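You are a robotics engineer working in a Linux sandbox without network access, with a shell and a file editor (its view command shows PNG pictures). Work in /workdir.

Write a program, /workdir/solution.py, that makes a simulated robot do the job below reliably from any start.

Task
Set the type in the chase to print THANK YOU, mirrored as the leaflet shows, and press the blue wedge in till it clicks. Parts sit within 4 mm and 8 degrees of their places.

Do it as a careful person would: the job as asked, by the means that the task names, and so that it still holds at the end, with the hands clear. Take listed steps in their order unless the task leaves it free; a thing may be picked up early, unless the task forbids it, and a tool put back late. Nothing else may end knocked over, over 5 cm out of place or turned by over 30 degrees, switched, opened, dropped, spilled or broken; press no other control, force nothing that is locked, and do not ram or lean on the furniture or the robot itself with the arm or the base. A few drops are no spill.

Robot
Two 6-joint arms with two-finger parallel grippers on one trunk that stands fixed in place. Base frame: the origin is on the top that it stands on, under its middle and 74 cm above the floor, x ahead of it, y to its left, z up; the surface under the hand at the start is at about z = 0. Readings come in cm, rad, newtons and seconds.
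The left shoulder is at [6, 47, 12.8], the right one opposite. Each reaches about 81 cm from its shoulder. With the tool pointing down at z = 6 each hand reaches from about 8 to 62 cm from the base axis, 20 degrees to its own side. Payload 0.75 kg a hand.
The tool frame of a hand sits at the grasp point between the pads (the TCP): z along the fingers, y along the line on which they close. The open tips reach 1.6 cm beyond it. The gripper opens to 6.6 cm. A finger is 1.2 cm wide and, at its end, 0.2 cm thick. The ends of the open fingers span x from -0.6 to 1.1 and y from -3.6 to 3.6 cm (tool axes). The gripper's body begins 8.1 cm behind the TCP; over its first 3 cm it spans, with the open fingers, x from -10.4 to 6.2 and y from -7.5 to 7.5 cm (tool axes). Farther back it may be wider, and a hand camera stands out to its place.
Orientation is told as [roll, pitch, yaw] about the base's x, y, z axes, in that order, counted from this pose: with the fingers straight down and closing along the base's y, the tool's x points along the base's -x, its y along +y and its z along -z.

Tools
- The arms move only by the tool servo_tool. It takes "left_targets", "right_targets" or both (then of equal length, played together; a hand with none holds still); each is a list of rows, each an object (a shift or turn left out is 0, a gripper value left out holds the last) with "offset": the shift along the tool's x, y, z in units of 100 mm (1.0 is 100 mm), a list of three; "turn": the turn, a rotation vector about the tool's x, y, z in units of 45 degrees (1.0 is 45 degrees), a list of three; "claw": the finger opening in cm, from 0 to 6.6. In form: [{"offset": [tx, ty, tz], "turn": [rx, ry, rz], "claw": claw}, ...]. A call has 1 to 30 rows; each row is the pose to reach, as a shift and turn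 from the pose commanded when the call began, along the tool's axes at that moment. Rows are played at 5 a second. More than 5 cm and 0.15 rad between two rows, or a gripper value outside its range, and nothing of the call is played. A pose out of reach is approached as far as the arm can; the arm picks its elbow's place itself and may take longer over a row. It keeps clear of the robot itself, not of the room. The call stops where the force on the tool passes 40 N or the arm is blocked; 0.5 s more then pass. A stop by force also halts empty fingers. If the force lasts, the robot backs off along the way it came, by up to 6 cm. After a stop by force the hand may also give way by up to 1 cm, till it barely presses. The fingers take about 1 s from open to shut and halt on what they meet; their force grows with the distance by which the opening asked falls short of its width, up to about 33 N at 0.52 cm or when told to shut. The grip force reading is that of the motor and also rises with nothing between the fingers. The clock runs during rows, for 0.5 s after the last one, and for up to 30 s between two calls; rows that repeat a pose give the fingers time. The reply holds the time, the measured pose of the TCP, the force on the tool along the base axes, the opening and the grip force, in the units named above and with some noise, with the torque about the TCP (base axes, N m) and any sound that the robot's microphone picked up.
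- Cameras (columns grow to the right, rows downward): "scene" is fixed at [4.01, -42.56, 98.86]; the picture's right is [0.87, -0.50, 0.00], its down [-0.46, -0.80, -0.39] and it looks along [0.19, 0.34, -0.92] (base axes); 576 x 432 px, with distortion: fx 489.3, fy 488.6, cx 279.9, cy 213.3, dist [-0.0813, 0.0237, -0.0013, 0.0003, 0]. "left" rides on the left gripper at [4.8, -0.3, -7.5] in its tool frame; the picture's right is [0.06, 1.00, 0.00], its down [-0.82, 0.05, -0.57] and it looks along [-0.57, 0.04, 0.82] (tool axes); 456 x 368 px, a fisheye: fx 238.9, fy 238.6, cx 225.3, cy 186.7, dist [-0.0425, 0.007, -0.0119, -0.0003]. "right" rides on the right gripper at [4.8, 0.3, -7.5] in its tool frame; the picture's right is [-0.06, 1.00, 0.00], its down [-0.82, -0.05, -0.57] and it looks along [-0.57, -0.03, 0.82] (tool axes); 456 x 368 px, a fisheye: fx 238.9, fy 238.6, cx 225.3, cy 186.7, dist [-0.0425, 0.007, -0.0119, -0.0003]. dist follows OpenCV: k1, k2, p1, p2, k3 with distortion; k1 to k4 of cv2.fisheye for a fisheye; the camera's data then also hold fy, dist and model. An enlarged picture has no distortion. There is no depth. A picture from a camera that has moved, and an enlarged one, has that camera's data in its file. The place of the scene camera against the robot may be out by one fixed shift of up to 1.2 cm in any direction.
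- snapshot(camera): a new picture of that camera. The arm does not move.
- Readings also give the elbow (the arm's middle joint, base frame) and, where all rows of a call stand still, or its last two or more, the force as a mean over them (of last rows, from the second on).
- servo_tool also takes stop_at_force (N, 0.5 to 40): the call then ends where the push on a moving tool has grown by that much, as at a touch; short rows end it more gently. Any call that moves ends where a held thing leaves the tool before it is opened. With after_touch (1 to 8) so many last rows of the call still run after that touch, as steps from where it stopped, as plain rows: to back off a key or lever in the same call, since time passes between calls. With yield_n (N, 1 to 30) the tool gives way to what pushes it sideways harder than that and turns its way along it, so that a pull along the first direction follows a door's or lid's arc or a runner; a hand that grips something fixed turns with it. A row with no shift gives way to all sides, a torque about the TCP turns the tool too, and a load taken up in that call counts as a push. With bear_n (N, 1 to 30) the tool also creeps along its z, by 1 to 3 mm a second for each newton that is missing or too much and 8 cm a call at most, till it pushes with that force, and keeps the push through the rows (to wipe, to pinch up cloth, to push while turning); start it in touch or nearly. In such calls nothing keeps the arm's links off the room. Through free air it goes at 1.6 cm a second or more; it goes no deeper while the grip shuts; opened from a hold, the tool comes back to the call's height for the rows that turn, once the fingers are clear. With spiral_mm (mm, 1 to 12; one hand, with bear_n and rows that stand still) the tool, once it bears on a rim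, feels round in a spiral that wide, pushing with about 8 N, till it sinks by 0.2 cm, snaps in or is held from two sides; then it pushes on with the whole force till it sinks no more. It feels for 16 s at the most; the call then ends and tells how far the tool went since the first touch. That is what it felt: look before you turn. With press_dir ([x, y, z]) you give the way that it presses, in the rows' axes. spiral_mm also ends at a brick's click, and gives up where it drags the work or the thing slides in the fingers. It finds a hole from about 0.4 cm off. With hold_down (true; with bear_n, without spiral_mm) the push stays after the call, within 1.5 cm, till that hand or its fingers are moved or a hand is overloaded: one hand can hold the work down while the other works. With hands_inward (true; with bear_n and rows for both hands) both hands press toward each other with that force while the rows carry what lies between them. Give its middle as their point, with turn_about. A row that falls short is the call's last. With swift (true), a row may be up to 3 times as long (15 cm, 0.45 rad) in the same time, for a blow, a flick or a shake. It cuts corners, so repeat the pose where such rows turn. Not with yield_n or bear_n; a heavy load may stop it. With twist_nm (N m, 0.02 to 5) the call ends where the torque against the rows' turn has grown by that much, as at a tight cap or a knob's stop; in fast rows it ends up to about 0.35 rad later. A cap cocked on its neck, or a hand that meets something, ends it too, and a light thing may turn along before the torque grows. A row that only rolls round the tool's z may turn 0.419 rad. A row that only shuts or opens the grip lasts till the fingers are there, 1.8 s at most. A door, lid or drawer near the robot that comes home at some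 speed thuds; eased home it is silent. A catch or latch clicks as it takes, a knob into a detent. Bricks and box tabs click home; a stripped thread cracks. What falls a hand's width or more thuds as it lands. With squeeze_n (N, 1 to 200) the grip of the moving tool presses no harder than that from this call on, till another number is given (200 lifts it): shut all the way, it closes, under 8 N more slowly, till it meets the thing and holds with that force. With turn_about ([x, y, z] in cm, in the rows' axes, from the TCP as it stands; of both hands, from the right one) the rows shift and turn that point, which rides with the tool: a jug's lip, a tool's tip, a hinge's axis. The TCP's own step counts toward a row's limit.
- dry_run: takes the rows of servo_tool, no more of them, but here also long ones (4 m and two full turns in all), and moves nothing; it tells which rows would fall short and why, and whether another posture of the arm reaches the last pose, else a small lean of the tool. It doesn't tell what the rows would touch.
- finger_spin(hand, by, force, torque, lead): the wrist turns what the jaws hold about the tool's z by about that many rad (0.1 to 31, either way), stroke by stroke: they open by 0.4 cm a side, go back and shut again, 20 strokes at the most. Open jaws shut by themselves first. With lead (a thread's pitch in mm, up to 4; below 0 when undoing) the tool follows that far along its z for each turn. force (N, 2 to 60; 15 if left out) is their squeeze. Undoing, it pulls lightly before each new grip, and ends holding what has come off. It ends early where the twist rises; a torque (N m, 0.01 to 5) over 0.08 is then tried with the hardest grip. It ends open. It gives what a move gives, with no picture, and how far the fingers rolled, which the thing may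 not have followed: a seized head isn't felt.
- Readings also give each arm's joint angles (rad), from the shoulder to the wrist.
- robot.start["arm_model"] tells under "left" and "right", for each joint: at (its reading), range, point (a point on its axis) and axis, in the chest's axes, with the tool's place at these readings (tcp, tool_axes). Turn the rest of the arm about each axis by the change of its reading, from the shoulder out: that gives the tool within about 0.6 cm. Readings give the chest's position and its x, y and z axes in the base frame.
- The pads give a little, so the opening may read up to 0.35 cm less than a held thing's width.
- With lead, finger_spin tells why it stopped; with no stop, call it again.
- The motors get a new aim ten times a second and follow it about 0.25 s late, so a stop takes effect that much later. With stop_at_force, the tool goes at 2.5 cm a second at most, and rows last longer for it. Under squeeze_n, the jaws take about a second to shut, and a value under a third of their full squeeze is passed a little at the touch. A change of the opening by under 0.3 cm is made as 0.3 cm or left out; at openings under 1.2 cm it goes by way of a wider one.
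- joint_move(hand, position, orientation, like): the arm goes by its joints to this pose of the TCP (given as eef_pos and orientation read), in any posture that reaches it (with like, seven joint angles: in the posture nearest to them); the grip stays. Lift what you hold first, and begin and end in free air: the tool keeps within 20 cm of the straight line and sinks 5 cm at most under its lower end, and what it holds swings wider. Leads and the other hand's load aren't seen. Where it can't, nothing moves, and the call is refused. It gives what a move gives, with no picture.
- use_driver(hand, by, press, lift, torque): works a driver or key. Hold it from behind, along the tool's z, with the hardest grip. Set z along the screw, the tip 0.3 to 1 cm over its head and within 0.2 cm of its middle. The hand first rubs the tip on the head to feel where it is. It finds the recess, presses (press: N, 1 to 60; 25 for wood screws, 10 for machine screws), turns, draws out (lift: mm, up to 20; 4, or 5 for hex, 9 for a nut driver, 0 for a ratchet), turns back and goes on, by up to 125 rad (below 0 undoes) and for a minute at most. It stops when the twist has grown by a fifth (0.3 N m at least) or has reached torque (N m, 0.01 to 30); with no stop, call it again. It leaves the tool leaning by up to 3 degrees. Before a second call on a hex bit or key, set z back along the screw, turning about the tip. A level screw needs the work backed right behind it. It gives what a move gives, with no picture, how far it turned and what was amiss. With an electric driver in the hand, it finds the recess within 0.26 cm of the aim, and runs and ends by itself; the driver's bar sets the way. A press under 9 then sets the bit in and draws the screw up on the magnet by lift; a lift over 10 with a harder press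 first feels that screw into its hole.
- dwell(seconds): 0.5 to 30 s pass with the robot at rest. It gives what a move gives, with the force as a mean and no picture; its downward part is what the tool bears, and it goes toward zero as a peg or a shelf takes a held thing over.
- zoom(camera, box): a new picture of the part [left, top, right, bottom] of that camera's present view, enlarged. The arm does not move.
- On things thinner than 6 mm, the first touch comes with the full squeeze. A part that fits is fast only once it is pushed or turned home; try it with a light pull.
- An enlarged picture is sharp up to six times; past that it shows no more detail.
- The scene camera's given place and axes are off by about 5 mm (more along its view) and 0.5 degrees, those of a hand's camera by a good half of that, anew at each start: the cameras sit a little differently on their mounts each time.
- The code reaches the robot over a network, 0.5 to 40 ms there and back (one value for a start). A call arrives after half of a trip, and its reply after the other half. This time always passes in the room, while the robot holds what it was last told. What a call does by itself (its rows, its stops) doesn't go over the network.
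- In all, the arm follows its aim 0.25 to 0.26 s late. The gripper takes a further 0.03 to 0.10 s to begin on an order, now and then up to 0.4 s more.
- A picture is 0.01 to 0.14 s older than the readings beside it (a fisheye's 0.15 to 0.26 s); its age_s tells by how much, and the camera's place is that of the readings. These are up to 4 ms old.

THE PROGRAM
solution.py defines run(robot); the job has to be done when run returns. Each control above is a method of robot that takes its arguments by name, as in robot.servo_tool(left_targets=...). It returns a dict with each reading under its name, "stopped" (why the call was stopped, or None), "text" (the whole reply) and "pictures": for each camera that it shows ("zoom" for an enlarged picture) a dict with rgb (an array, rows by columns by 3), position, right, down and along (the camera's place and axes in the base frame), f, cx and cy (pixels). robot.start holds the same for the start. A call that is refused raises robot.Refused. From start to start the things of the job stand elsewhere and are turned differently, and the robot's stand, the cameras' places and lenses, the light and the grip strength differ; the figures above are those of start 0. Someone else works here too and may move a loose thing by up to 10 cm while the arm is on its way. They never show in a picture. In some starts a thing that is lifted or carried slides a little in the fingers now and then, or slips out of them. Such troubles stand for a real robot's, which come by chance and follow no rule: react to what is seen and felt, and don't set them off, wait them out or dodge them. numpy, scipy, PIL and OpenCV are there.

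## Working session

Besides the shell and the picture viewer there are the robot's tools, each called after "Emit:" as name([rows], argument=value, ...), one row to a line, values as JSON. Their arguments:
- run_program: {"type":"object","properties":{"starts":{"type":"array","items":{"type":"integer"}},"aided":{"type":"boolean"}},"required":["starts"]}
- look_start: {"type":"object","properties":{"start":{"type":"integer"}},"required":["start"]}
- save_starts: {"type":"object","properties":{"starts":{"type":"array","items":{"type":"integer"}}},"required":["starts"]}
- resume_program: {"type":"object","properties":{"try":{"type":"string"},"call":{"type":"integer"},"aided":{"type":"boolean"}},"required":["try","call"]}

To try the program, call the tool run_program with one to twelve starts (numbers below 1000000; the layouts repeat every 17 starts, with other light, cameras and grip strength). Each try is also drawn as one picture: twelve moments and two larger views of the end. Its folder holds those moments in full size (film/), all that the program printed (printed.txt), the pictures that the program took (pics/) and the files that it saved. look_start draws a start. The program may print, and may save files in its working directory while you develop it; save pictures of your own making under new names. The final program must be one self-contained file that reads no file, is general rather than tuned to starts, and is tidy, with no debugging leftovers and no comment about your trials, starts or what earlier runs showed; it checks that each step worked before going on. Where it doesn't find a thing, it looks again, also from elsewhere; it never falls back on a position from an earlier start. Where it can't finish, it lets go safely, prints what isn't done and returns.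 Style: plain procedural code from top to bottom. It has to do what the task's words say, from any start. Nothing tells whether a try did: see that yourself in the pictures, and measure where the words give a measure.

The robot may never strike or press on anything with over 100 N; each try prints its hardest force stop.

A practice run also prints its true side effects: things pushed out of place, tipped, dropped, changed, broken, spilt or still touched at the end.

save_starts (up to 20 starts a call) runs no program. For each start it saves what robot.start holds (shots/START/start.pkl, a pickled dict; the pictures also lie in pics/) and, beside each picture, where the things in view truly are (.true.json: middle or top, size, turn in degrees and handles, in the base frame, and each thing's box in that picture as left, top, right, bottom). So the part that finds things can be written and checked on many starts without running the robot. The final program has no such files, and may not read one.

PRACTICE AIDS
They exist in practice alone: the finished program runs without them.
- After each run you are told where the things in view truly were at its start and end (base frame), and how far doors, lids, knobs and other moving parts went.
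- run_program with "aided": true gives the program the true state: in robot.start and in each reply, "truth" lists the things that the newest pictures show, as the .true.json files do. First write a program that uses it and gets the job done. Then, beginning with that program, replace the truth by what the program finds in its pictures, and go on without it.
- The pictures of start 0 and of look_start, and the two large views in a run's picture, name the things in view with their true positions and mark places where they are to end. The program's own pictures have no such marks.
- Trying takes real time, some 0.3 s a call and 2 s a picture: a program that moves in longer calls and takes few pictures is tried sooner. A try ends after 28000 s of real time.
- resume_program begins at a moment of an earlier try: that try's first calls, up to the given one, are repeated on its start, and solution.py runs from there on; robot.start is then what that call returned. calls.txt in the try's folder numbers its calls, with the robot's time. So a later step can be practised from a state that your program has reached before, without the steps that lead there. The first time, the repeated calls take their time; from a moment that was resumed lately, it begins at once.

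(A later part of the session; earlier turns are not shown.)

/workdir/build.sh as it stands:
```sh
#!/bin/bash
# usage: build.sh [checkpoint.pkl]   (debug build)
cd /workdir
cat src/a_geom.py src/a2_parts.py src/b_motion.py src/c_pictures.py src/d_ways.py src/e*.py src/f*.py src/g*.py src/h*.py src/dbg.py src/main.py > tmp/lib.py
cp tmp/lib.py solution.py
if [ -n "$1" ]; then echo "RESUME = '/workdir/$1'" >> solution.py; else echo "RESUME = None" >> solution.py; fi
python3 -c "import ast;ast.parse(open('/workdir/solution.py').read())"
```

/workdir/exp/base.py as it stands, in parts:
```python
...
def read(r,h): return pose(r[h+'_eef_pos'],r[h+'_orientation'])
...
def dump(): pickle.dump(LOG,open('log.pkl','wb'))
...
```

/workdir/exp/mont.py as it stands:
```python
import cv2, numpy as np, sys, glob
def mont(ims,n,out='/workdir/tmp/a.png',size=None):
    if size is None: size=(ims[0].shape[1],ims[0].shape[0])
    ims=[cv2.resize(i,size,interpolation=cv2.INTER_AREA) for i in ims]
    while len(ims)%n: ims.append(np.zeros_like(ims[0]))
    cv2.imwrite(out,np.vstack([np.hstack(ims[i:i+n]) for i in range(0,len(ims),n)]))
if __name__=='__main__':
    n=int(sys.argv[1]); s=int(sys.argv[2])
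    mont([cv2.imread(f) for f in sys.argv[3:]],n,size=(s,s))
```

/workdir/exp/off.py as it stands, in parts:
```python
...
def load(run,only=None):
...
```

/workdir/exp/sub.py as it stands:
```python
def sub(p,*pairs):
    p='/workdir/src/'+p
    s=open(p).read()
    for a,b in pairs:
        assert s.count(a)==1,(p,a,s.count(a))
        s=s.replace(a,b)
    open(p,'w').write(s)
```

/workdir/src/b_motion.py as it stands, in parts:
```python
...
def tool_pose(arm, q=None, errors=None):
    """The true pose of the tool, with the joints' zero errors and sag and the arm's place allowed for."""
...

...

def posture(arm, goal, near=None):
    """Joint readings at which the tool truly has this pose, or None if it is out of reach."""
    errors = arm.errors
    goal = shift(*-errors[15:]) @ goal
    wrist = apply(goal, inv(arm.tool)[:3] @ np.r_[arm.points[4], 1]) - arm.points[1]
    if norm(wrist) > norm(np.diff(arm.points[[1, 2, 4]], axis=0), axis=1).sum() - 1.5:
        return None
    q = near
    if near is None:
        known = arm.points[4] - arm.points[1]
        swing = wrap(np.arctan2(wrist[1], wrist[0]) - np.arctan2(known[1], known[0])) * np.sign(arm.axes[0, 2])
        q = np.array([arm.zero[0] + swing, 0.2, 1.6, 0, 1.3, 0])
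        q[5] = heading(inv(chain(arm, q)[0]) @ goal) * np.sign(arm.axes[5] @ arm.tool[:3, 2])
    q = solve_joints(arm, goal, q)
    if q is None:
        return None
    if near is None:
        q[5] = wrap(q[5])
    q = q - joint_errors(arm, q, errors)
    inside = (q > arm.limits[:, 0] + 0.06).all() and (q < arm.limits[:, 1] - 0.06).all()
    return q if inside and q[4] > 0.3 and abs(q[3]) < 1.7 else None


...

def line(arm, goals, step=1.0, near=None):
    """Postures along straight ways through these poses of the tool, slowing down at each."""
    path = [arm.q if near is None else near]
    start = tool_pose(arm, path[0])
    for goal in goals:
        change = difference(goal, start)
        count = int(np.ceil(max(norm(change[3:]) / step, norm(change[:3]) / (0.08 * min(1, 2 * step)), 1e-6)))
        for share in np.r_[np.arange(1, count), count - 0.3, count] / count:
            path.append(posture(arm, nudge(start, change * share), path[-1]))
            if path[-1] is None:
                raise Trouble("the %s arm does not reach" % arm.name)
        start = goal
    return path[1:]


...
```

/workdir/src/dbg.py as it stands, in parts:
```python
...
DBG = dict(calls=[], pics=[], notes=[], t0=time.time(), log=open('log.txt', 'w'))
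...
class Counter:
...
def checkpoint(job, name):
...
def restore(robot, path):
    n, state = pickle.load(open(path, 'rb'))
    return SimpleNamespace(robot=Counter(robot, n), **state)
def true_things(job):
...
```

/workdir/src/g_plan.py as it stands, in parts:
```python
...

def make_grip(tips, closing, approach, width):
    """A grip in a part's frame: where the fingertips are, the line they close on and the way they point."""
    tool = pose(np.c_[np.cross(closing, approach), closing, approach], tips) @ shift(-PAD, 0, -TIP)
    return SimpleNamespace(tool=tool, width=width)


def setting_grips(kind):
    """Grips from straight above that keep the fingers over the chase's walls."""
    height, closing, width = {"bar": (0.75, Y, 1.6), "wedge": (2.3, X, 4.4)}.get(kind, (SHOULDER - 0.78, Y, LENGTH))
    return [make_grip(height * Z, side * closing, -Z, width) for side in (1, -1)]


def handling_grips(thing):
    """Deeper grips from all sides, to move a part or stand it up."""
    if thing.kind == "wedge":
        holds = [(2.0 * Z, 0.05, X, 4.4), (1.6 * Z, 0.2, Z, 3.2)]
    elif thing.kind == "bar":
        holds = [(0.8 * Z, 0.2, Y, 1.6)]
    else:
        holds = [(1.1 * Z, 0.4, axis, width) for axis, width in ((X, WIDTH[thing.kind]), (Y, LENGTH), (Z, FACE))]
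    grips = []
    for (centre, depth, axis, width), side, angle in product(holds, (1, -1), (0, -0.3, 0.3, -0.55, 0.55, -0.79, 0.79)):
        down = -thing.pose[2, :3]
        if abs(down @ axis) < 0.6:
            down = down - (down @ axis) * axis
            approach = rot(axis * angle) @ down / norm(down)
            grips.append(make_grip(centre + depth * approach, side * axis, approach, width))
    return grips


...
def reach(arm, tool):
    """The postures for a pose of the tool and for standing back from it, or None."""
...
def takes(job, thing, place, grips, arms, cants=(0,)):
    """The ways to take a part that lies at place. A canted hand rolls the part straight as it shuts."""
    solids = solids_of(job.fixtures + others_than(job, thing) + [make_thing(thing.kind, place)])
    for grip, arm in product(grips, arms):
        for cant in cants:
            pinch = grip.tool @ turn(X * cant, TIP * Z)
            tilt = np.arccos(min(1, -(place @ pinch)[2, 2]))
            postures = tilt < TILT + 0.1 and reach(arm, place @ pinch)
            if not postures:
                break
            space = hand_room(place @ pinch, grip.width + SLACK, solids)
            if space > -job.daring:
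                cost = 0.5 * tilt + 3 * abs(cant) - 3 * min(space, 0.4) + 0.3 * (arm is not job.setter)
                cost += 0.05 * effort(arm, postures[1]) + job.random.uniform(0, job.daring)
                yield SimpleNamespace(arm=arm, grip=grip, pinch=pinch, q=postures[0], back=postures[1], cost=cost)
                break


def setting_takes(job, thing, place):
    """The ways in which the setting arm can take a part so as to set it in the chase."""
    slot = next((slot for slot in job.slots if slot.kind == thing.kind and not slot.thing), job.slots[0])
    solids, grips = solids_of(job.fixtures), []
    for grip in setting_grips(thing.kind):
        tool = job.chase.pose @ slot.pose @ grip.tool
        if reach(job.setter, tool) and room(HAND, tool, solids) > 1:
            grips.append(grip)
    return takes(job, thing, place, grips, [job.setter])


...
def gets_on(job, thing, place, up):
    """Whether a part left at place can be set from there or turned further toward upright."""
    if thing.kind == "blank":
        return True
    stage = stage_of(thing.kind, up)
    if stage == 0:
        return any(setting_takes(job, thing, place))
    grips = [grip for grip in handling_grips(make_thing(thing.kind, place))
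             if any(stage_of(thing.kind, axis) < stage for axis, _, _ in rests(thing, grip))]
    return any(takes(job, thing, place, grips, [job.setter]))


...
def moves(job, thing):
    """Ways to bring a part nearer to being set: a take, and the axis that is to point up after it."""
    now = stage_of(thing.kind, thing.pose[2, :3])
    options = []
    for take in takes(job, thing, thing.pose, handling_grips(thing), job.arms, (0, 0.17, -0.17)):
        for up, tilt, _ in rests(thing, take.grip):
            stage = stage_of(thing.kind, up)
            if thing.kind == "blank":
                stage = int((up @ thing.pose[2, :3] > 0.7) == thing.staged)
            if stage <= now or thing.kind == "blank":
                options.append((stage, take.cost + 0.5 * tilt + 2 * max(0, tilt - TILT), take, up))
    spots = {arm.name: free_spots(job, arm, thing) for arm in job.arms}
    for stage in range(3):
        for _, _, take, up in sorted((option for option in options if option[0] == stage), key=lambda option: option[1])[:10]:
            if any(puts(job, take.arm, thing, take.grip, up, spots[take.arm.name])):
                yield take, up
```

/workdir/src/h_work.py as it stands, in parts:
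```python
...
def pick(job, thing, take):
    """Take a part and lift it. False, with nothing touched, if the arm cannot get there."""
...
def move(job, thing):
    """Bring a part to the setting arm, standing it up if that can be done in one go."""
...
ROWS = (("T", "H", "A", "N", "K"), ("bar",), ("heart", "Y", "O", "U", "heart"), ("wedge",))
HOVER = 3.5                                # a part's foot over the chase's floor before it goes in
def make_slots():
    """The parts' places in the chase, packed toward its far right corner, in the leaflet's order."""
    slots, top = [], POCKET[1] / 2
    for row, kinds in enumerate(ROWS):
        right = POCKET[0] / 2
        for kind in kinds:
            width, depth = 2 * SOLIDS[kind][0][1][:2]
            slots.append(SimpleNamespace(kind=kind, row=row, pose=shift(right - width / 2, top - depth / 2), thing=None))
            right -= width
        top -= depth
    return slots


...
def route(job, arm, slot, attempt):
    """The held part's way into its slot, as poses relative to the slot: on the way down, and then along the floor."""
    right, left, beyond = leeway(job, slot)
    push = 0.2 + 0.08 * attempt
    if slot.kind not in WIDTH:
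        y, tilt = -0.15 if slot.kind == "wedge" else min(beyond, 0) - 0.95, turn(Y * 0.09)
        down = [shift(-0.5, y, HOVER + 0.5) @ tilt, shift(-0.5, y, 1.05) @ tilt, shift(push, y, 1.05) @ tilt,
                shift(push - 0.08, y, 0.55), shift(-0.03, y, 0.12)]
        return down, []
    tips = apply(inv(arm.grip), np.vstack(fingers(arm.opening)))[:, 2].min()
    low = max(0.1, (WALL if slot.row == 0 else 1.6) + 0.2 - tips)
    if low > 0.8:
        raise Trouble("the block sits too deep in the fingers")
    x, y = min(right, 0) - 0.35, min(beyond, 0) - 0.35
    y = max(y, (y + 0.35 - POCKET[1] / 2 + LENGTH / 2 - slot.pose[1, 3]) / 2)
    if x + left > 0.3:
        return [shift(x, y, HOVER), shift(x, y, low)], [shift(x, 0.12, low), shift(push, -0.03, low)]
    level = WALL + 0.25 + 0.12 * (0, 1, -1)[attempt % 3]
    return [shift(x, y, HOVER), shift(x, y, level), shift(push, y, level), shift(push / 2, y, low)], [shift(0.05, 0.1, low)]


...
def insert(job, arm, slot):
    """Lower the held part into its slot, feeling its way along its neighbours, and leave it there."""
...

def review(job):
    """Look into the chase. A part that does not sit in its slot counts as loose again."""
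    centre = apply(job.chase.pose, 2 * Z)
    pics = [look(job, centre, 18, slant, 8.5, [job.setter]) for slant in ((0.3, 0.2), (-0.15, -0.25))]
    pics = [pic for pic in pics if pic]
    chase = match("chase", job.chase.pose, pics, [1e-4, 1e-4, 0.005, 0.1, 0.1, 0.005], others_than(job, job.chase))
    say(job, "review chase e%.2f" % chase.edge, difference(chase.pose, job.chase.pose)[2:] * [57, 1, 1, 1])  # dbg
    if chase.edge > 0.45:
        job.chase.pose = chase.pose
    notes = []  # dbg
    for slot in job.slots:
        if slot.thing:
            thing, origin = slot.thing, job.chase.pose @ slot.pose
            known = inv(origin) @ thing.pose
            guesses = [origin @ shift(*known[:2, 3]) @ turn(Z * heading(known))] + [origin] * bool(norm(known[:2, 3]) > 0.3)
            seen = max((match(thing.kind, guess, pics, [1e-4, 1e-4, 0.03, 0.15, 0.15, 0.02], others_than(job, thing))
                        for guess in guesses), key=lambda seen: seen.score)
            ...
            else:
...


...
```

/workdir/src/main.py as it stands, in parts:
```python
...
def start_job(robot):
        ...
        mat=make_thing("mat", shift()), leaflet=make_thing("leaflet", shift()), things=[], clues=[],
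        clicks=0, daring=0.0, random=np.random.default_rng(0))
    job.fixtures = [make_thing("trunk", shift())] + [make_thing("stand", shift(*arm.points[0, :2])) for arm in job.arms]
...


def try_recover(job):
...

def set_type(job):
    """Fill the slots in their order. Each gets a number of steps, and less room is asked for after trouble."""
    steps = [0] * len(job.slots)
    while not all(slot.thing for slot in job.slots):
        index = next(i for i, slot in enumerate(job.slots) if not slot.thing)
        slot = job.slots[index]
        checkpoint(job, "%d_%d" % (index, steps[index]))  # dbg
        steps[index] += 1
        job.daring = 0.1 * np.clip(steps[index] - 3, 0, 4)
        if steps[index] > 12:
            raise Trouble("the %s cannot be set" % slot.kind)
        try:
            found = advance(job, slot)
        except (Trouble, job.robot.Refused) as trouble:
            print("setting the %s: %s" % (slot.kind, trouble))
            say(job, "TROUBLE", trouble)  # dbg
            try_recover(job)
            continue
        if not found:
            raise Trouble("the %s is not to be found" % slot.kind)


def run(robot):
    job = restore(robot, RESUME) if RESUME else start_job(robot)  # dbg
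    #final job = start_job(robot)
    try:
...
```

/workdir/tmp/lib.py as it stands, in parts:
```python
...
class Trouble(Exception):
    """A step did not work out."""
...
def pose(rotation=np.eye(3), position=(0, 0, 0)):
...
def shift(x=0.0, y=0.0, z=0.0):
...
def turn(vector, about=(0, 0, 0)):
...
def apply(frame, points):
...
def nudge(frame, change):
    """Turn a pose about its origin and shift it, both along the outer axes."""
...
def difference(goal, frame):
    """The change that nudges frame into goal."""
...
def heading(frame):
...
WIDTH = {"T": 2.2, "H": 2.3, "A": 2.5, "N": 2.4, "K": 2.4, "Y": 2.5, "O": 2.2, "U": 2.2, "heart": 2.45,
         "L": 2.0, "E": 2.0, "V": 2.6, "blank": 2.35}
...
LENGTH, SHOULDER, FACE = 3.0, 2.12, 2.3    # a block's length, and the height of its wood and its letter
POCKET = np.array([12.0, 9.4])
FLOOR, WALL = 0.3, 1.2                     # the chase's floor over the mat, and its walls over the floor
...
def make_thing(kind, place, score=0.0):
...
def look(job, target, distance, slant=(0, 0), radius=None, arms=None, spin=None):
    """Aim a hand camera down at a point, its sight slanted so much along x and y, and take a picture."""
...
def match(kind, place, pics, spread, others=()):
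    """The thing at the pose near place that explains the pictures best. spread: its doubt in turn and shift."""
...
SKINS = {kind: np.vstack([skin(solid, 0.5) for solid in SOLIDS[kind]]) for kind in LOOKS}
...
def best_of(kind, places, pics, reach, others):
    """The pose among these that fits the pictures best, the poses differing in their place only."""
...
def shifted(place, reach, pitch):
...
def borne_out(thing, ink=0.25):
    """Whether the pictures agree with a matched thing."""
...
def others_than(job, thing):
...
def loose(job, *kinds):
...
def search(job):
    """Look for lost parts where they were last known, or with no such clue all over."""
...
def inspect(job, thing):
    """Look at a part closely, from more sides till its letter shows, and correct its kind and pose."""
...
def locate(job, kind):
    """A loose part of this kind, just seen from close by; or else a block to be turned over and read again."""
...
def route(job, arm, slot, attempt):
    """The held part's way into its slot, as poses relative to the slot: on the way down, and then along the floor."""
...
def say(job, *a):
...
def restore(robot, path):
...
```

View /workdir/tmp/a.png

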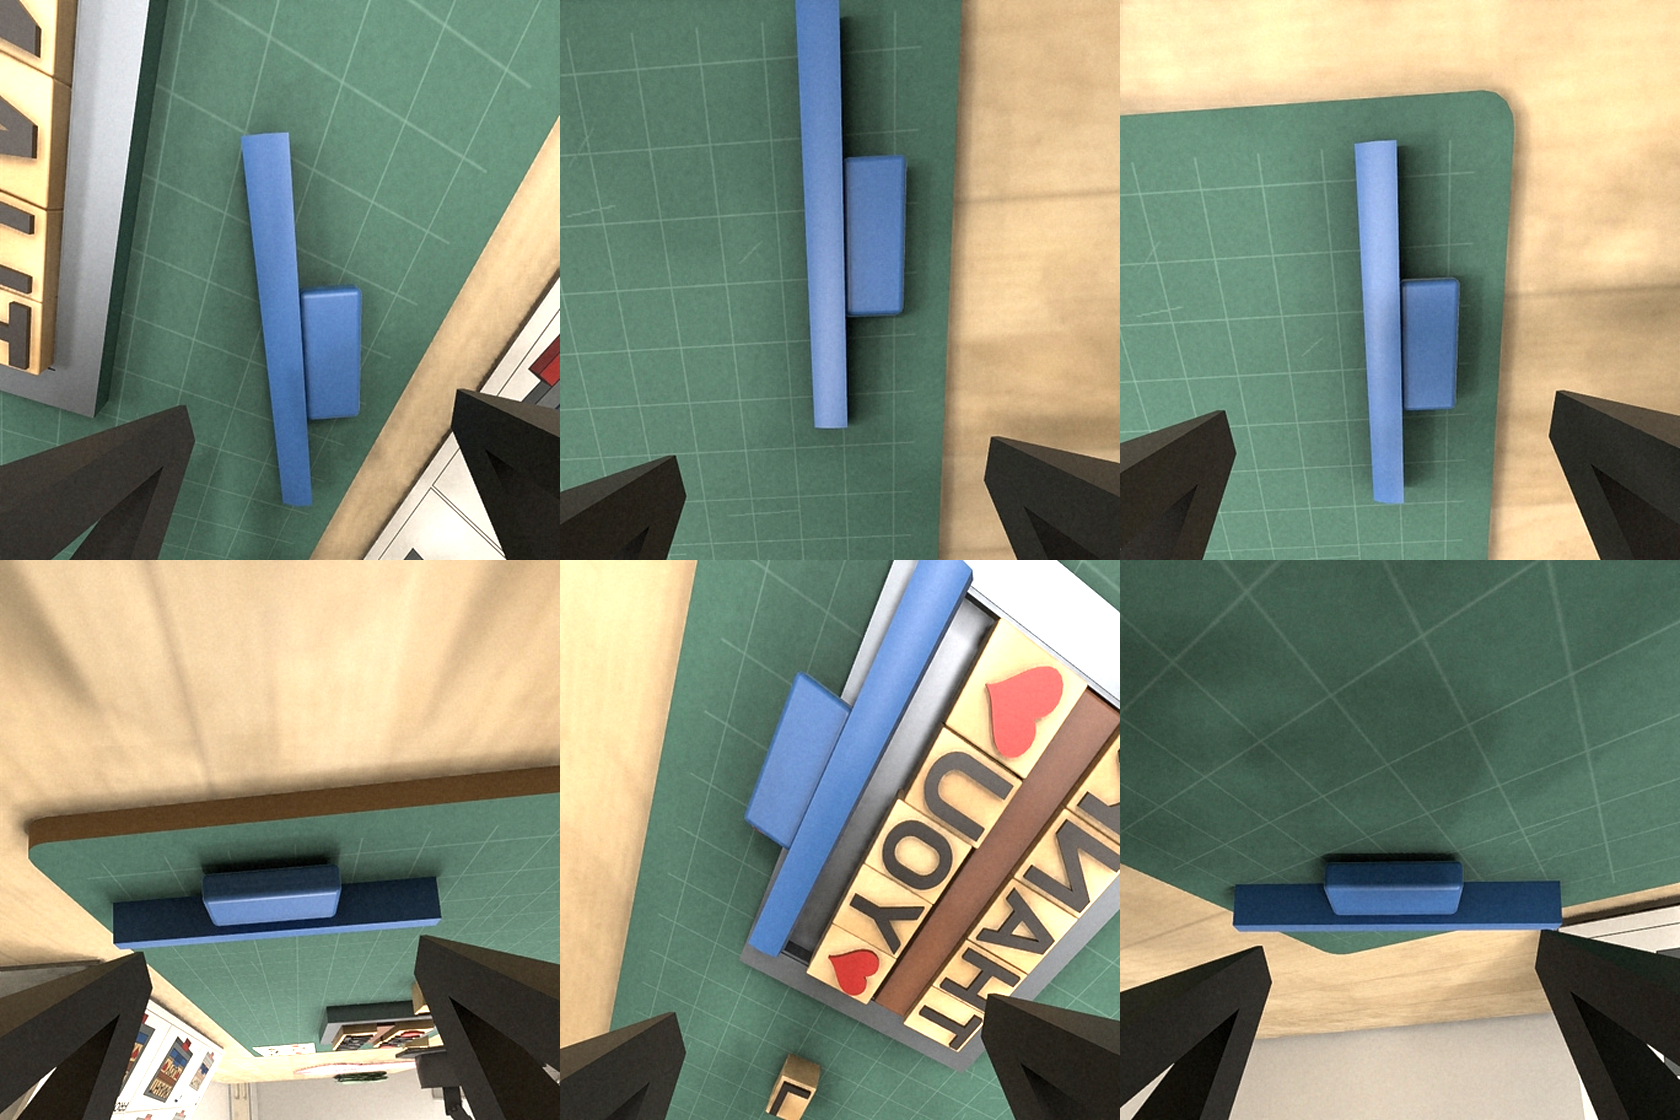

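```bash
cd /workdir; python3 - <<'E'
exec(open('exp/sub.py').read())
sub('b_motion.py',
('''def posture(arm, goal, near=None):
    """Joint readings at which the tool truly has this pose, or None if it is out of reach."""''',
'''def posture(arm, goal, near=None, spare=1):
    """Joint readings at which the tool truly has this pose, or None if it lacks that much reach to spare."""'''),
(".sum() - 1.5:",".sum() - 1 - 0.8 * spare:"),
('''    inside = (q > arm.limits[:, 0] + 0.06).all() and (q < arm.limits[:, 1] - 0.06).all()
    return q if inside and q[4] > 0.3 and abs(q[3]) < 1.7 else None
''','''    margin = np.r_[q - arm.limits[:, 0], arm.limits[:, 1] - q, q[4] - 0.23, 1.77 - abs(q[3])].min()
    return q if margin > 0.02 + 0.05 * spare else None
'''),
("nudge(start, change * share), path[-1]))","nudge(start, change * share), path[-1], spare=0))"),
('''def line(arm, goals, step=1.0, near=None):''','''def line(arm, goals, step):'''),
("    path = [arm.q if near is None else near]\n    start = tool_pose(arm, path[0])\n","    path, start = [arm.q], tool_pose(arm)\n"))
sub('g_plan.py',
('''def make_grip(tips, closing, approach, width):''','''def make_grip(tips, closing, approach, width, cost=0):'''),
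("SimpleNamespace(tool=tool, width=width)","SimpleNamespace(tool=tool, width=width, cost=cost)"),
('''def setting_grips(kind):
    """Grips from straight above that keep the fingers over the chase's walls."""
    height, closing, width = {"bar": (0.75, Y, 1.6), "wedge": (2.3, X, 4.4)}.get(kind, (SHOULDER - 0.78, Y, LENGTH))
    return [make_grip(height * Z, side * closing, -Z, width) for side in (1, -1)]


def handling_grips(thing):
    """Deeper grips from all sides, to move a part or stand it up."""''',
'''def setting_grips(job, kind):
    """Grips from straight above that keep the fingers over the chase's walls, or at need over the bar."""
    height, closing, width = {"bar": (0.75, Y, 1.6), "wedge": (2.3, X, 4.4)}.get(kind, (SHOULDER - 0.74, Y, LENGTH))
    heights = [(height, 0)] + [(1.67, 2)] * (kind in WIDTH and job.daring > 0)
    return [make_grip(height * Z, side * closing, -Z, width, cost) for height, cost in heights for side in (1, -1)]


def handling_grips(job, thing):
    """Deep grips from all sides, to move a part or stand it up, and at need shallow ones."""'''),
('''        holds = [(1.1 * Z, 0.4, axis, width) for axis, width in ((X, WIDTH[thing.kind]), (Y, LENGTH), (Z, FACE))]
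''','''        holds = [(1.1 * Z, depth, axis, width) for depth in [0.4] + [-0.57] * (job.daring > 0)
                 for axis, width in ((X, WIDTH[thing.kind]), (Y, LENGTH), (Z, FACE))]
'''),
("side * axis, approach, width))","side * axis, approach, width, 2 * (depth < 0)))"),
("cost = 0.5 * tilt + 3 * abs(cant)","cost = grip.cost + 0.5 * tilt + 3 * abs(cant)"),
("for grip in setting_grips(thing.kind):","for grip in setting_grips(job, thing.kind):"),
("handling_grips(make_thing(thing.kind, place))","handling_grips(job, make_thing(thing.kind, place))"),
("handling_grips(thing), job.arms","handling_grips(job, thing), job.arms"))
sub('h_work.py',
('''        y, tilt = -0.15 if slot.kind == "wedge" else min(beyond, 0) - 0.95, turn(Y * 0.09)
        down = [shift(-0.5, y, HOVER + 0.5) @ tilt, shift(-0.5, y, 1.05) @ tilt, shift(push, y, 1.05) @ tilt,
                shift(push - 0.08, y, 0.55), shift(-0.03, y, 0.12)]
        return down, []
''','''        tilt = turn(Y * 0.09)
        if slot.kind == "bar":
            y = min(beyond, 0) - 0.95
            down = [shift(-0.5, y, HOVER + 0.5) @ tilt]
        else:
            y, clear = -0.17, min(beyond, 0) - 0.35
            down = [shift(-0.5, clear, HOVER), shift(-0.5, clear, 1.55), shift(-0.5, 0.1, 1.55), shift(-0.5, y, 1.55)]
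        return down + [shift(-0.5, y, 1.05) @ tilt, shift(push, y, 1.05) @ tilt,
                       shift(push - 0.08, y, 0.55), shift(-0.03, y, 0.12)], []
'''),
('''    """The held part's way into its slot, as poses relative to the slot: on the way down, and then along the floor."""
''','''    """The held part's way into its slot, as poses relative to the slot: on the way down, and then along the floor.

    The bar and the wedge dip their right end in first; the wedge sweeps the row tight before that.
    A block comes down clear of its neighbours, is pushed up to them and is eased off again.
    """
'''),
("    if low > 0.8:","    if low > 0.9:"),
('''    if x + left > 0.3:
        return [shift(x, y, HOVER), shift(x, y, low)], [shift(x, 0.12, low), shift(push, -0.03, low)]
    level = WALL + 0.25 + 0.12 * (0, 1, -1)[attempt % 3]
    return [shift(x, y, HOVER), shift(x, y, level), shift(push, y, level), shift(push / 2, y, low)], [shift(0.05, 0.1, low)]
''','''    eased = shift(-0.02, -0.08, max(0.08, low - 0.2))
    if x + left > 0.3:
        return [shift(x, y, HOVER), shift(x, y, low)], [shift(x, 0.12, low), shift(push, -0.03, low), eased]
    level = WALL + 0.25 + 0.12 * (0, 1, -1)[attempt]
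    down = [shift(x, y, HOVER), shift(x, y, level), shift(push, y, level), shift(push / 2, y, low)]
    return down, [shift(0.05, 0.1, low), eased]
'''))
s=open('src/h_work.py').read()
s=s[:s.index('def review(job):')]+'''def in_slot(job, slot, pics):
    """The pose of a slot's part in these pictures, or None if it does not sit flat in about its place."""
    kind, origin, others = slot.kind, job.chase.pose @ slot.pose, others_than(job, slot.thing)
    known = origin @ shift(y=(inv(origin) @ slot.thing.pose)[1, 3])
    guesses = [best_of(kind, shifted(known @ turn(Z * yaw), 0.8, 0.15), pics, 0.1, others) for yaw in (-0.07, 0, 0.07)]
    flat = match(kind, max(guesses, key=lambda guess: guess.score).pose, pics, [1e-4, 1e-4, 0.03, 0.1, 0.1, 0.02], others)
    free = match(kind, flat.pose, pics, [0.06] * 3 + [0.15] * 3, others)
    off = inv(origin) @ flat.pose
    perched = free.score > flat.score + 0.1 and apply(inv(origin) @ free.pose, SKINS[kind])[:, 2].max() > SKINS[kind][:, 2].max() + 0.45
    near = abs(off[0, 3]) < 0.9 and abs(off[1, 3]) < (1.8 if kind == "bar" else 0.65) and abs(heading(off)) < 0.2
    job.notes.append("%s(%.2f %.2f %.0f e%.0f p%.0f i%.0f +%.0f)%s" % (kind, *off[:2, 3], np.degrees(heading(off)), 100 * flat.edge, 100 * flat.paint, 100 * flat.ink, 100 * (free.score - flat.score), "" if borne_out(flat, 0.5) and near and not perched else " UNSEATED"))  # dbg
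    return flat.pose if borne_out(flat, 0.5) and near and not perched else None


def review(job):
    """Look into the chase. A part out of its slot counts as loose again, and so do those that shut it in."""
    centre = apply(job.chase.pose, 2 * Z)
    pics = [look(job, centre, 18, slant, 8.5, [job.setter]) for slant in ((0.3, 0.2), (-0.15, -0.25))]
    pics = [pic for pic in pics if pic]
    if not pics:
        raise Trouble("the chase cannot be looked into")
    chase = match("chase", job.chase.pose, pics, [1e-4, 1e-4, 0.005, 0.1, 0.1, 0.005], others_than(job, job.chase))
    say(job, "review chase e%.2f" % chase.edge, difference(chase.pose, job.chase.pose)[2:] * [57, 1, 1, 1])  # dbg
    if chase.edge > 0.45:
        job.chase.pose = chase.pose
    job.notes = []  # dbg
    opened = set()
    for slot in job.slots:
        if slot.thing:
            place = in_slot(job, slot, pics)
            if place is None or slot.row in opened:
                opened |= {slot.row, len(ROWS) - 1}
                slot.thing.seated, slot.thing = False, None
            else:
                slot.thing.pose = place
    job.shaken = False
    say(job, "   ", " ".join(job.notes))  # dbg


def strays(job):
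    """The loose parts that lie in or on the chase."""
    inward = inv(job.chase.pose)
    return [thing for thing in loose(job, *WIDTH, "bar", "wedge")
            if (np.abs(apply(inward @ thing.pose, SKINS[thing.kind])[:, :2]) < POCKET / 2 + 0.3).all(axis=1).any()]


def advance(job, slot):
    """One step toward filling a slot: clear the chase, bring the part to where it can be set from, or set it."""
    for thing in sorted(strays(job), key=lambda thing: thing.kind != "wedge"):
        if thing.kind != slot.kind or len(strays(job)) > 1:
            if inspect(job, thing):
                move(job, thing)
            return True
    thing = locate(job, slot.kind)
    if thing is None:
        return False
    if any(other is not thing for other in strays(job)):
        move(job, strays(job)[0])
        return True
    options = list(setting_takes(job, thing, thing.pose)) if thing.kind == slot.kind else []
    if options and job.shaken:
        review(job)
    elif any(pick(job, thing, take) for take in sorted(options, key=lambda take: take.cost)):
        insert(job, job.setter, slot)
        review(job)
    else:
        move(job, thing)
    return True
'''
open('src/h_work.py','w').write(s)
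E
```

```text
(no output)
```

```bash
cd /workdir; python3 - <<'E'
exec(open('exp/sub.py').read())
s=open('src/h_work.py').read()
s=s[:s.index('def in_slot(job')]+'''def in_slot(job, slot, pics):
    """Whether a slot's part sits flat in about its place. If so, its pose is corrected."""
    kind, origin, others = slot.kind, job.chase.pose @ slot.pose, others_than(job, slot.thing)
    known = origin @ shift(y=(inv(origin) @ slot.thing.pose)[1, 3])
    guesses = [best_of(kind, shifted(known @ turn(Z * yaw), 0.8, 0.15), pics, 0.1, others) for yaw in (-0.07, 0, 0.07)]
    guess = max(guesses, key=lambda thing: thing.score)
    flat = match(kind, guess.pose, pics, [1e-4, 1e-4, 0.03, 0.1, 0.1, 0.02], others)
    free = match(kind, flat.pose, pics, [0.06] * 3 + [0.15] * 3, others)
    raised = (apply(free.pose, SKINS[kind]) - apply(flat.pose, SKINS[kind]))[:, 2].max()
    perched = free.score > flat.score + 0.1 and raised > 0.45
    off = inv(origin) @ flat.pose
    near = abs(off[0, 3]) < 0.9 and abs(off[1, 3]) < (1.8 if kind == "bar" else 0.65) and abs(heading(off)) < 0.2
    DBG['seen'].append("%s(%.2f %.2f %.0f e%.0f p%.0f i%.0f +%.0f r%.1f)%s" % (kind, *off[:2, 3], np.degrees(heading(off)), 100 * flat.edge, 100 * flat.paint, 100 * flat.ink, 100 * (free.score - flat.score), raised, "" if borne_out(flat, 0.5) and near and not perched else " UNSEATED"))  # dbg
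    if perched or not near or not borne_out(flat, 0.5):
        return False
    slot.thing.pose = flat.pose
    return True


def review(job):
    """Look into the chase. A part out of its slot counts as loose again, and so do those that shut it in."""
    doubted = [slot for slot in job.slots if slot.thing]
    for slants in (((0.3, 0.2), (-0.15, -0.25)), ((-0.2, 0.25), (0.25, -0.25))):
        pics = [look(job, apply(job.chase.pose, 2 * Z), 18, slant, 8.5, [job.setter]) for slant in slants]
        pics = [pic for pic in pics if pic]
        chase = match("chase", job.chase.pose, pics, [1e-4, 1e-4, 0.005, 0.1, 0.1, 0.005], others_than(job, job.chase))
        say(job, "review chase e%.2f" % chase.edge, difference(chase.pose, job.chase.pose)[2:] * [57, 1, 1, 1])  # dbg
        if chase.edge > 0.45:
            job.chase.pose = chase.pose
        DBG['seen'] = []  # dbg
        doubted = [slot for slot in doubted if not in_slot(job, slot, pics)]
        say(job, "   ", " ".join(DBG['seen']))  # dbg
        if not doubted:
            break
    for slot in job.slots:
        if slot.thing and any(slot.index >= other.index and (slot.row == other.row or slot.kind == "wedge") for other in doubted):
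            slot.thing.seated, slot.thing = False, None
    job.shaken = bool(doubted)


def strays(job):
    """The loose parts that lie in or on the chase, the wedge first."""
    inward = inv(job.chase.pose)
    return [thing for thing in loose(job, "wedge") + loose(job, "bar", *WIDTH)
            if (np.abs(apply(inward @ thing.pose, SKINS[thing.kind])[:, :2]) < POCKET / 2 + 0.3).all(axis=1).any()]


def advance(job, slot):
    """One step toward filling a slot: clear the chase, bring the part to where it can be set from, or set it."""
    thing = locate(job, slot.kind)
    if thing is None:
        return False
    blocking = [other for other in strays(job) if other is not thing]
    options = list(setting_takes(job, thing, thing.pose)) if thing.kind == slot.kind else []
    if blocking:
        if inspect(job, blocking[0]):
            move(job, blocking[0])
    elif options and job.shaken:
        review(job)
    elif any(pick(job, thing, take) for take in sorted(options, key=lambda take: take.cost)):
        insert(job, job.setter, slot)
        review(job)
    else:
        move(job, thing)
    return True
'''
open('src/h_work.py','w').write(s)
sub('h_work.py',("slots.append(SimpleNamespace(kind=kind, row=row, pose=shift(right - width / 2, top - depth / 2), thing=None))",
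"place = shift(right - width / 2, top - depth / 2)\n            slots.append(SimpleNamespace(index=len(slots), kind=kind, row=row, pose=place, thing=None))"))
s=open('src/main.py').read()
a=s.index('def set_type'); b=s.index('def run(')
s=s[:a]+'''def set_type(job):
    """Fill the slots in their order. The more steps and troubles a slot takes, the less room is asked for."""
    strain = [0] * len(job.slots)
    while not all(slot.thing for slot in job.slots):
        slot = next(slot for slot in job.slots if not slot.thing)
        checkpoint(job, "%d_%d" % (slot.index, strain[slot.index]))  # dbg
        job.daring = 0.05 * np.clip(strain[slot.index] - 3, 0, 8)
        strain[slot.index] += 1
        if strain[slot.index] > 28:
            raise Trouble("the %s cannot be set" % slot.kind)
        try:
            found = advance(job, slot)
        except (Trouble, job.robot.Refused) as trouble:
            print("setting the %s: %s" % (slot.kind, trouble))
            say(job, "TROUBLE", trouble)  # dbg
            strain[slot.index] += 1
            job.shaken = True
            try_recover(job)
            continue
        if not found:
            raise Trouble("the %s is not to be found" % slot.kind)


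'''+s[b:]
s=s.replace("clicks=0, daring=0.0,","clicks=0, daring=0.0, shaken=False,")
open('src/main.py','w').write(s)
sub('dbg.py',("    return SimpleNamespace(robot=Counter(robot, n), **state)","    for i, s in enumerate(state['slots']): s.index = i\n    state.setdefault('shaken', False)\n    return SimpleNamespace(robot=Counter(robot, n), **state)"))
E
./build.sh
cat > exp/r1.py <<'E'
exec(open('/workdir/exp/off.py').read())
import re
for run in sys.argv[1:]:
    rv=[int(re.search(r'\|p(\d+)',l).group(1)) for l in open('runs/%s/log.txt'%run) if 'review chase' in l]
    for n in (rv if os.environ.get('ALL') else rv[-1:]):
        L,job,pics=load(run,[n-1,n])
        pics=[p for p in pics if p]
        job.things=[make_thing(k,q) for k,q,s in pics[1].info['things']]
        job.chase=[t for t in job.things if t.kind=='chase'][0]
        job.slots=make_slots(); DBG['seen']=[]
        t0=time.time()
        for t,(k,q,s) in zip(job.things,pics[1].info['things']):
            if s:
                slot=min((sl for sl in job.slots if sl.kind==k),key=lambda sl:norm((job.chase.pose@sl.pose-q)[:3,3])); slot.thing=t; t.seated=True
        for sl in job.slots:
            if sl.thing: in_slot(job,sl,pics)
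        print(run,n,'%.1fs'%(time.time()-t0),' '.join(DBG['seen'][-int(os.environ.get('ALL',12)):]))
E
export OMP_NUM_THREADS=1 OPENBLAS_NUM_THREADS=1; python3 exp/r1.py 019_start4 019_start7 019_start10 019_start11 019_start12 019_start13; ALL=2 python3 exp/r1.py 019_start11
```

```text
019_start4 133 2.9s T(0.09 -0.06 1 e73 p86 i93 +3 r0.1) H(0.10 -0.09 1 e68 p97 i89 +3 r0.2) A(0.13 -0.11 1 e66 p95 i93 +-1 r0.1) N(0.10 -0.12 1 e65 p97 i92 +1 r0.0) K(0.12 -0.13 0 e69 p95 i91 +3 r0.2) bar(0.13 -0.12 1 e69 p93 i0 +8 r0.5) heart(0.15 -0.10 0 e69 p99 i96 +2 r0.2) Y(0.13 -0.15 0 e66 p97 i94 +2 r0.2) O(0.13 -0.08 1 e69 p99 i89 +2 r0.2) U(0.15 -0.10 1 e70 p98 i89 +6 r0.2) heart(0.07 -0.13 0 e72 p98 i95 +4 r0.1) wedge(0.10 -0.22 0 e60 p74 i0 +2 r0.1)
019_start7 137 2.9s T(-0.03 -0.12 -0 e73 p92 i89 +6 r-0.0) H(-0.06 -0.12 -0 e73 p90 i87 +9 r-0.0) A(-0.03 -0.10 -0 e72 p93 i92 +3 r0.1) N(-0.06 -0.10 -0 e69 p89 i91 +1 r0.0) K(-0.01 -0.06 -0 e64 p92 i89 +-0 r0.0) bar(-0.09 -0.14 -0 e76 p87 i0 +-1 r0.1) heart(-0.06 -0.10 -0 e71 p96 i96 +1 r0.0) Y(-0.02 -0.09 -0 e68 p95 i93 +5 r-0.0) O(-0.08 -0.07 1 e67 p90 i88 +4 r0.1) U(-0.08 -0.06 -1 e70 p96 i89 +8 r0.1) heart(-0.05 -0.12 -1 e68 p89 i94 +1 r0.1) wedge(-0.17 -0.14 -0 e54 p65 i0 +1 r0.2)
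019_start10 137 2.9s T(-0.02 -0.02 0 e70 p96 i93 +1 r0.0) H(0.02 -0.04 -0 e63 p93 i91 +1 r0.0) A(-0.03 -0.04 0 e68 p95 i94 +-2 r0.1) N(-0.00 -0.06 -0 e71 p96 i93 +4 r0.2) K(-0.13 -0.05 -0 e69 p96 i92 +0 r0.1) bar(-0.09 -0.07 0 e74 p87 i0 +2 r0.0) heart(-0.01 -0.05 1 e66 p96 i96 +10 r0.2) Y(0.02 -0.05 0 e62 p95 i94 +0 r0.1) O(-0.02 -0.04 2 e62 p93 i89 +0 r0.1) U(0.01 -0.02 -0 e63 p96 i92 +5 r0.2) heart(-0.06 -0.08 -0 e65 p95 i95 +6 r0.2) wedge(-0.11 -0.12 0 e52 p61 i0 +2 r0.0)
019_start11 167 2.9s T(-0.08 -0.06 0 e75 p92 i89 +3 r-0.0) H(-0.04 -0.07 0 e74 p93 i89 +2 r-0.0) A(-0.09 -0.07 0 e72 p92 i91 +1 r-0.0) N(-0.04 -0.07 0 e70 p91 i89 +0 r-0.0) K(-0.07 -0.07 -0 e67 p91 i89 +6 r0.1) bar(-0.14 0.05 0 e63 p85 i0 +4 r0.2) heart(-0.28 -0.91 2 e25 p54 i46 +14 r0.2) UNSEATED Y(-0.21 -0.04 0 e71 p91 i88 +5 r0.0) O(-0.24 -0.05 0 e69 p92 i84 +5 r-0.0) U(-0.18 -0.08 0 e69 p97 i87 +3 r0.0) heart(-0.17 -0.13 1 e67 p95 i94 +9 r-0.1) wedge(-0.20 -0.16 1 e55 p67 i0 +9 r0.1)
019_start12 142 2.9s T(-0.04 -0.05 0 e74 p92 i93 +-0 r0.0) H(-0.00 -0.05 0 e69 p93 i91 +1 r0.1) A(0.03 -0.05 0 e66 p89 i92 +2 r0.2) N(-0.01 -0.05 -0 e69 p91 i92 +4 r0.1) K(-0.09 -0.05 -0 e71 p91 i91 +4 r0.2) bar(-0.06 -0.09 0 e69 p84 i0 +2 r0.2) heart(-0.03 -0.04 -0 e69 p97 i96 +6 r0.1) Y(-0.00 -0.04 1 e66 p95 i93 +1 r0.1) O(-0.08 -0.05 0 e68 p95 i89 +1 r0.1) U(-0.04 -0.06 0 e75 p97 i91 +3 r0.2) heart(-0.17 -0.07 0 e76 p97 i95 +3 r0.2) wedge(-0.15 -0.13 0 e55 p60 i0 +2 r0.1)
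019_start13 149 2.9s T(0.00 -0.09 0 e70 p94 i89 +4 r-0.1) H(-0.03 -0.12 1 e66 p93 i87 +7 r-0.1) A(0.02 -0.11 1 e67 p93 i93 +4 r0.1) N(0.03 -0.11 0 e68 p97 i92 +3 r-0.0) K(0.00 -0.11 0 e62 p92 i90 +0 r0.0) bar(-0.04 -0.15 0 e75 p89 i0 +1 r0.1) heart(0.03 -0.08 0 e68 p95 i96 +3 r0.1) Y(0.03 -0.08 0 e59 p96 i93 +9 r0.1) O(0.03 -0.09 0 e63 p94 i88 +1 r0.1) U(-0.02 -0.10 -0 e66 p96 i89 +5 r-0.0) heart(-0.01 -0.12 1 e66 p91 i94 +1 r0.1) wedge(-0.07 -0.17 0 e54 p63 i0 +3 r0.1)
019_start11 44 0.3s T(-0.06 -0.09 0 e72 p97 i91 +0 r0.0)
019_start11 50 0.5s T(0.03 -0.11 0 e73 p97 i91 +2 r-0.1) H(-0.00 -0.07 -0 e69 p98 i90 +0 r0.0)
019_start11 56 0.8s H(0.02 -0.09 -0 e71 p99 i91 +1 r-0.0) A(-0.09 -0.08 0 e74 p97 i93 +1 r-0.0)
019_start11 65 1.1s A(-0.00 -0.08 0 e65 p98 i94 +8 r-0.0) N(0.03 -0.05 0 e66 p97 i92 +3 r-0.0)
019_start11 71 1.3s N(0.06 -0.06 0 e66 p97 i91 +1 r-0.0) K(-0.00 -0.07 0 e66 p96 i89 +5 r-0.0)
019_start11 78 1.5s K(-0.04 -0.05 -0 e63 p95 i89 +6 r-0.1) bar(-0.16 -0.95 0 e71 p93 i0 +3 r0.0)
019_start11 84 1.8s bar(-0.18 -0.04 0 e75 p90 i0 +3 r0.0) heart(-0.05 -0.14 0 e73 p99 i97 +0 r0.1)
019_start11 93 2.0s heart(-0.04 -0.16 0 e78 p97 i97 +3 r0.1) Y(-0.12 -0.14 -0 e73 p97 i96 +1 r-0.0)
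019_start11 102 2.2s Y(0.01 -0.17 0 e72 p97 i96 +2 r0.1) O(-0.07 -0.09 -1 e71 p97 i93 +1 r0.0)
019_start11 111 2.5s O(-0.08 -0.09 0 e73 p96 i91 +3 r0.2) U(-0.59 -0.09 2 e76 p93 i92 +1 r0.1)
019_start11 130 2.5s O(-0.04 -0.36 0 e74 p97 i92 +1 r0.0) U(-0.02 -0.10 1 e73 p98 i93 +1 r0.1)
019_start11 139 2.7s U(0.01 -0.08 -0 e76 p98 i94 +2 r-0.0) heart(-0.09 -0.14 -1 e73 p94 i96 +3 r-0.1)
019_start11 167 2.8s heart(-0.17 -0.13 1 e67 p95 i94 +9 r-0.1) wedge(-0.20 -0.16 1 e55 p67 i0 +9 r0.1)
```

```bash
cd /workdir; python3 - <<'E'
import pickle
n,s=pickle.load(open('runs/019_start11/ck_6_1.pkl','rb'))
for sl in s['slots'][7:]:
    sl.thing.seated=False; sl.thing=None
s['shaken']=True
pickle.dump((n,s),open('tmp/ck_test.pkl','wb')); print(n)
E
./build.sh tmp/ck_test.pkl && echo built
```

```text
834
built
```

Emit:
resume_program(try="019_start11", call=834, aided=true)

```text
start 11: the program ran to its end; ended at 1498 s after 8 calls; force stops 0; side effects: none; picture: runs/020_start11/film.png
truly, at the start (base frame, cm): letter t type block middle [20.4, 21.0, 2.0], turned 154.0 degrees; letter h type block middle [32.2, -27.2, 2.0], turned -61.0 degrees; letter a type block middle [20.5, -19.3, 2.0], turned 3.0 degrees; letter n type block middle [17.6, -5.3, 1.7], turned -89.0 degrees; letter k type block middle [29.2, -33.7, 2.0], turned -25.0 degrees; heart type block middle [18.8, -30.4, 2.0], turned 17.0 degrees; letter y type block middle [18.7, 28.5, 2.0], turned -30.0 degrees; letter o type block middle [36.0, 16.9, 2.0], turned -5.0 degrees; letter u type block middle [35.1, 28.1, 2.0], turned 1.0 degrees; heart type block middle [25.8, 26.0, 2.0], turned -137.0 degrees; walnut spacing bar middle [36.5, -23.0, 1.6], turned -88.0 degrees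; blue locking wedge middle [42.5, -5.9, 1.6], turned 116.0 degrees; letter e type block middle [23.0, -28.9, 2.0], turned 1.0 degrees; letter l type block middle [29.2, -16.5, 2.0], turned -176.0 degrees; letter v type block middle [23.0, 10.5, 2.0], turned -86.0 degrees
truly, at the end (base frame, cm): letter t type block middle [33.2, -7.8, 2.3], turned -90.0 degrees; letter h type block middle [33.2, -5.6, 2.3], turned -90.0 degrees; letter a type block middle [33.2, -3.1, 2.3], turned -90.0 degrees; letter n type block middle [33.2, -0.7, 2.3], turned 90.0 degrees; letter k type block middle [33.2, 1.7, 2.3], turned -90.0 degrees; heart type block middle [28.9, -7.6, 2.6], turned -93.0 degrees; letter y type block middle [28.6, -5.1, 2.3], turned -90.0 degrees; letter o type block middle [28.6, -2.7, 2.3], turned 90.0 degrees; letter u type block middle [28.6, -0.5, 2.3], turned -90.0 degrees; heart type block middle [28.5, 1.8, 2.3], turned -90.0 degrees; walnut spacing bar middle [30.9, -3.0, 1.9], turned 90.0 degrees; blue locking wedge middle [26.2, -2.9, 2.7], turned 91.0 degrees; letter e type block middle [23.0, -28.9, 2.0], turned 1.0 degrees; letter l type block middle [29.2, -16.5, 2.0], turned -176.0 degrees
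CRASH
not set: heart, Y, O, U, heart, wedge
real 843 cpu 3 mem 112
```

```bash
cd /workdir; tail -20 runs/020_start11/log.txt
```

```text
[1481|c0|p0] CHECKPOINT 6_0 call 834
[1487|c2|p2] inspected heart -> heart e0.74 p0.94 i0.77 f0.2
[1487|c2|p2]     est heart [29.79 -7.28  2.53] yaw -93.1 lean 90.0 | true [29.88 -7.3   2.6 ] -93.0 90 [1.1, 4.1] err [-0.08  0.02 -0.07]
Traceback (most recent call last):
  File "solution.py", line 1966, in run
    set_type(job)
    ~~~~~~~~^^^^^
  File "solution.py", line 1947, in set_type
    found = advance(job, slot)
  File "solution.py", line 1831, in advance
    options = list(setting_takes(job, thing, thing.pose)) if thing.kind == slot.kind else []
                   ~~~~~~~~~~~~~^^^^^^^^^^^^^^^^^^^^^^^^
  File "solution.py", line 1443, in setting_takes
    for grip in setting_grips(job, thing.kind):
                ~~~~~~~~~~~~~^^^^^^^^^^^^^^^^^
  File "solution.py", line 1384, in setting_grips
    heights = [(height, 0)] + [(1.67, 2)] * (kind in WIDTH and job.daring > 0)
                              ~~~~~~~~~~~~^~~~~~~~~~~~~~~~~~~~~~~~~~~~~~~~~~~~
TypeError: can't multiply sequence by non-int of type 'numpy.bool'
```

```bash
cd /workdir; python3 - <<'E'
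exec(open('exp/sub.py').read())
sub('g_plan.py',
("heights = [(height, 0)] + [(1.67, 2)] * (kind in WIDTH and job.daring > 0)","heights = [(height, 0), (1.67, 2)] if kind in WIDTH and job.daring else [(height, 0)]"),
("for depth in [0.4] + [-0.57] * (job.daring > 0)","for depth in ((0.4, -0.57) if job.daring else (0.4,))"))
E
./build.sh tmp/ck_test.pkl; cat > exp/t1.py <<'E'
exec(open('/workdir/exp/off.py').read())
job=restore(SimpleNamespace(start={},Refused=Exception),'tmp/ck_test.pkl')
print([t.kind for t in strays(job)])
for d in (0,.05,.1,.2):
    job.daring=np.float64(d)
    for t in strays(job):
        t0=time.time(); m=next(moves(job,t),None)
        print(d,t.kind,len(list(setting_takes(job,t,t.pose))),m and (m[0].arm.name,m[0].grip.width,m[0].grip.cost,np.round(m[0].cost,2)),'%.1f'%(time.time()-t0))
for sl in job.slots[5:]:
    arm=job.setter; arm.grip=inv(setting_grips(job,sl.kind)[0].tool); arm.opening=2.9
    print(sl.kind,[[np.round(p[:3,3],2).tolist() for p in w] for w in route(job,arm,sl,0)])
E
export OMP_NUM_THREADS=1 OPENBLAS_NUM_THREADS=1; python3 exp/t1.py
```

```text
['wedge', 'O', 'U', 'Y', 'heart', 'heart']
0 wedge 2 ('right', 4.4, 0, np.float64(-0.38)) 0.3
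0 O 0 None 0.6
0 U 0 None 0.6
0 Y 0 None 0.6
0 heart 0 None 0.6
0 heart 0 None 0.6
0.05 wedge 2 ('right', 4.4, 0, np.float64(-0.37)) 0.2
0.05 O 0 None 1.1
0.05 U 0 None 1.1
0.05 Y 0 None 1.1
0.05 heart 0 ('right', 3.0, 2, np.float64(2.75)) 1.2
0.05 heart 0 ('right', 3.0, 2, np.float64(2.78)) 1.1
0.1 wedge 2 ('right', 4.4, 0, np.float64(-0.34)) 0.2
0.1 O 0 None 1.1
0.1 U 0 None 1.2
0.1 Y 0 None 1.2
0.1 heart 2 ('right', 3.0, 2, np.float64(2.32)) 1.2
0.1 heart 2 ('right', 3.0, 2, np.float64(2.36)) 1.2
0.2 wedge 2 ('right', 4.4, 0, np.float64(-0.27)) 0.3
0.2 O 0 None 1.2
0.2 U 0 None 1.2
0.2 Y 0 None 1.2
0.2 heart 2 ('right', 3.0, 2, np.float64(2.48)) 1.2
0.2 heart 2 ('right', 3.0, 2, np.float64(2.36)) 1.1
bar [[[-0.5, -1.02, 4.0], [-0.5, -1.02, 1.05], [0.2, -1.02, 1.05], [0.12, -1.02, 0.55], [-0.03, -1.02, 0.12]], []]
heart [[[-0.35, -0.35, 3.5], [-0.35, -0.35, 0.42]], [[-0.35, 0.12, 0.42], [0.2, -0.03, 0.42], [-0.02, -0.08, 0.22]]]
Y [[[-0.35, -0.38, 3.5], [-0.35, -0.38, 0.42]], [[-0.35, 0.12, 0.42], [0.2, -0.03, 0.42], [-0.02, -0.08, 0.22]]]
O [[[-0.35, -0.42, 3.5], [-0.35, -0.42, 0.42]], [[-0.35, 0.12, 0.42], [0.2, -0.03, 0.42], [-0.02, -0.08, 0.22]]]
U [[[-0.35, -0.46, 3.5], [-0.35, -0.46, 0.42]], [[-0.35, 0.12, 0.42], [0.2, -0.03, 0.42], [-0.02, -0.08, 0.22]]]
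heart [[[-0.35, -0.49, 3.5], [-0.35, -0.49, 1.45], [0.2, -0.49, 1.45], [0.1, -0.49, 0.42]], [[0.05, 0.1, 0.42], [-0.02, -0.08, 0.22]]]
wedge [[[-0.5, -0.35, 3.5], [-0.5, -0.35, 1.55], [-0.5, 0.1, 1.55], [-0.5, -0.17, 1.55], [-0.5, -0.17, 1.05], [0.2, -0.17, 1.05], [0.12, -0.17, 0.55], [-0.03, -0.17, 0.12]], []]
```

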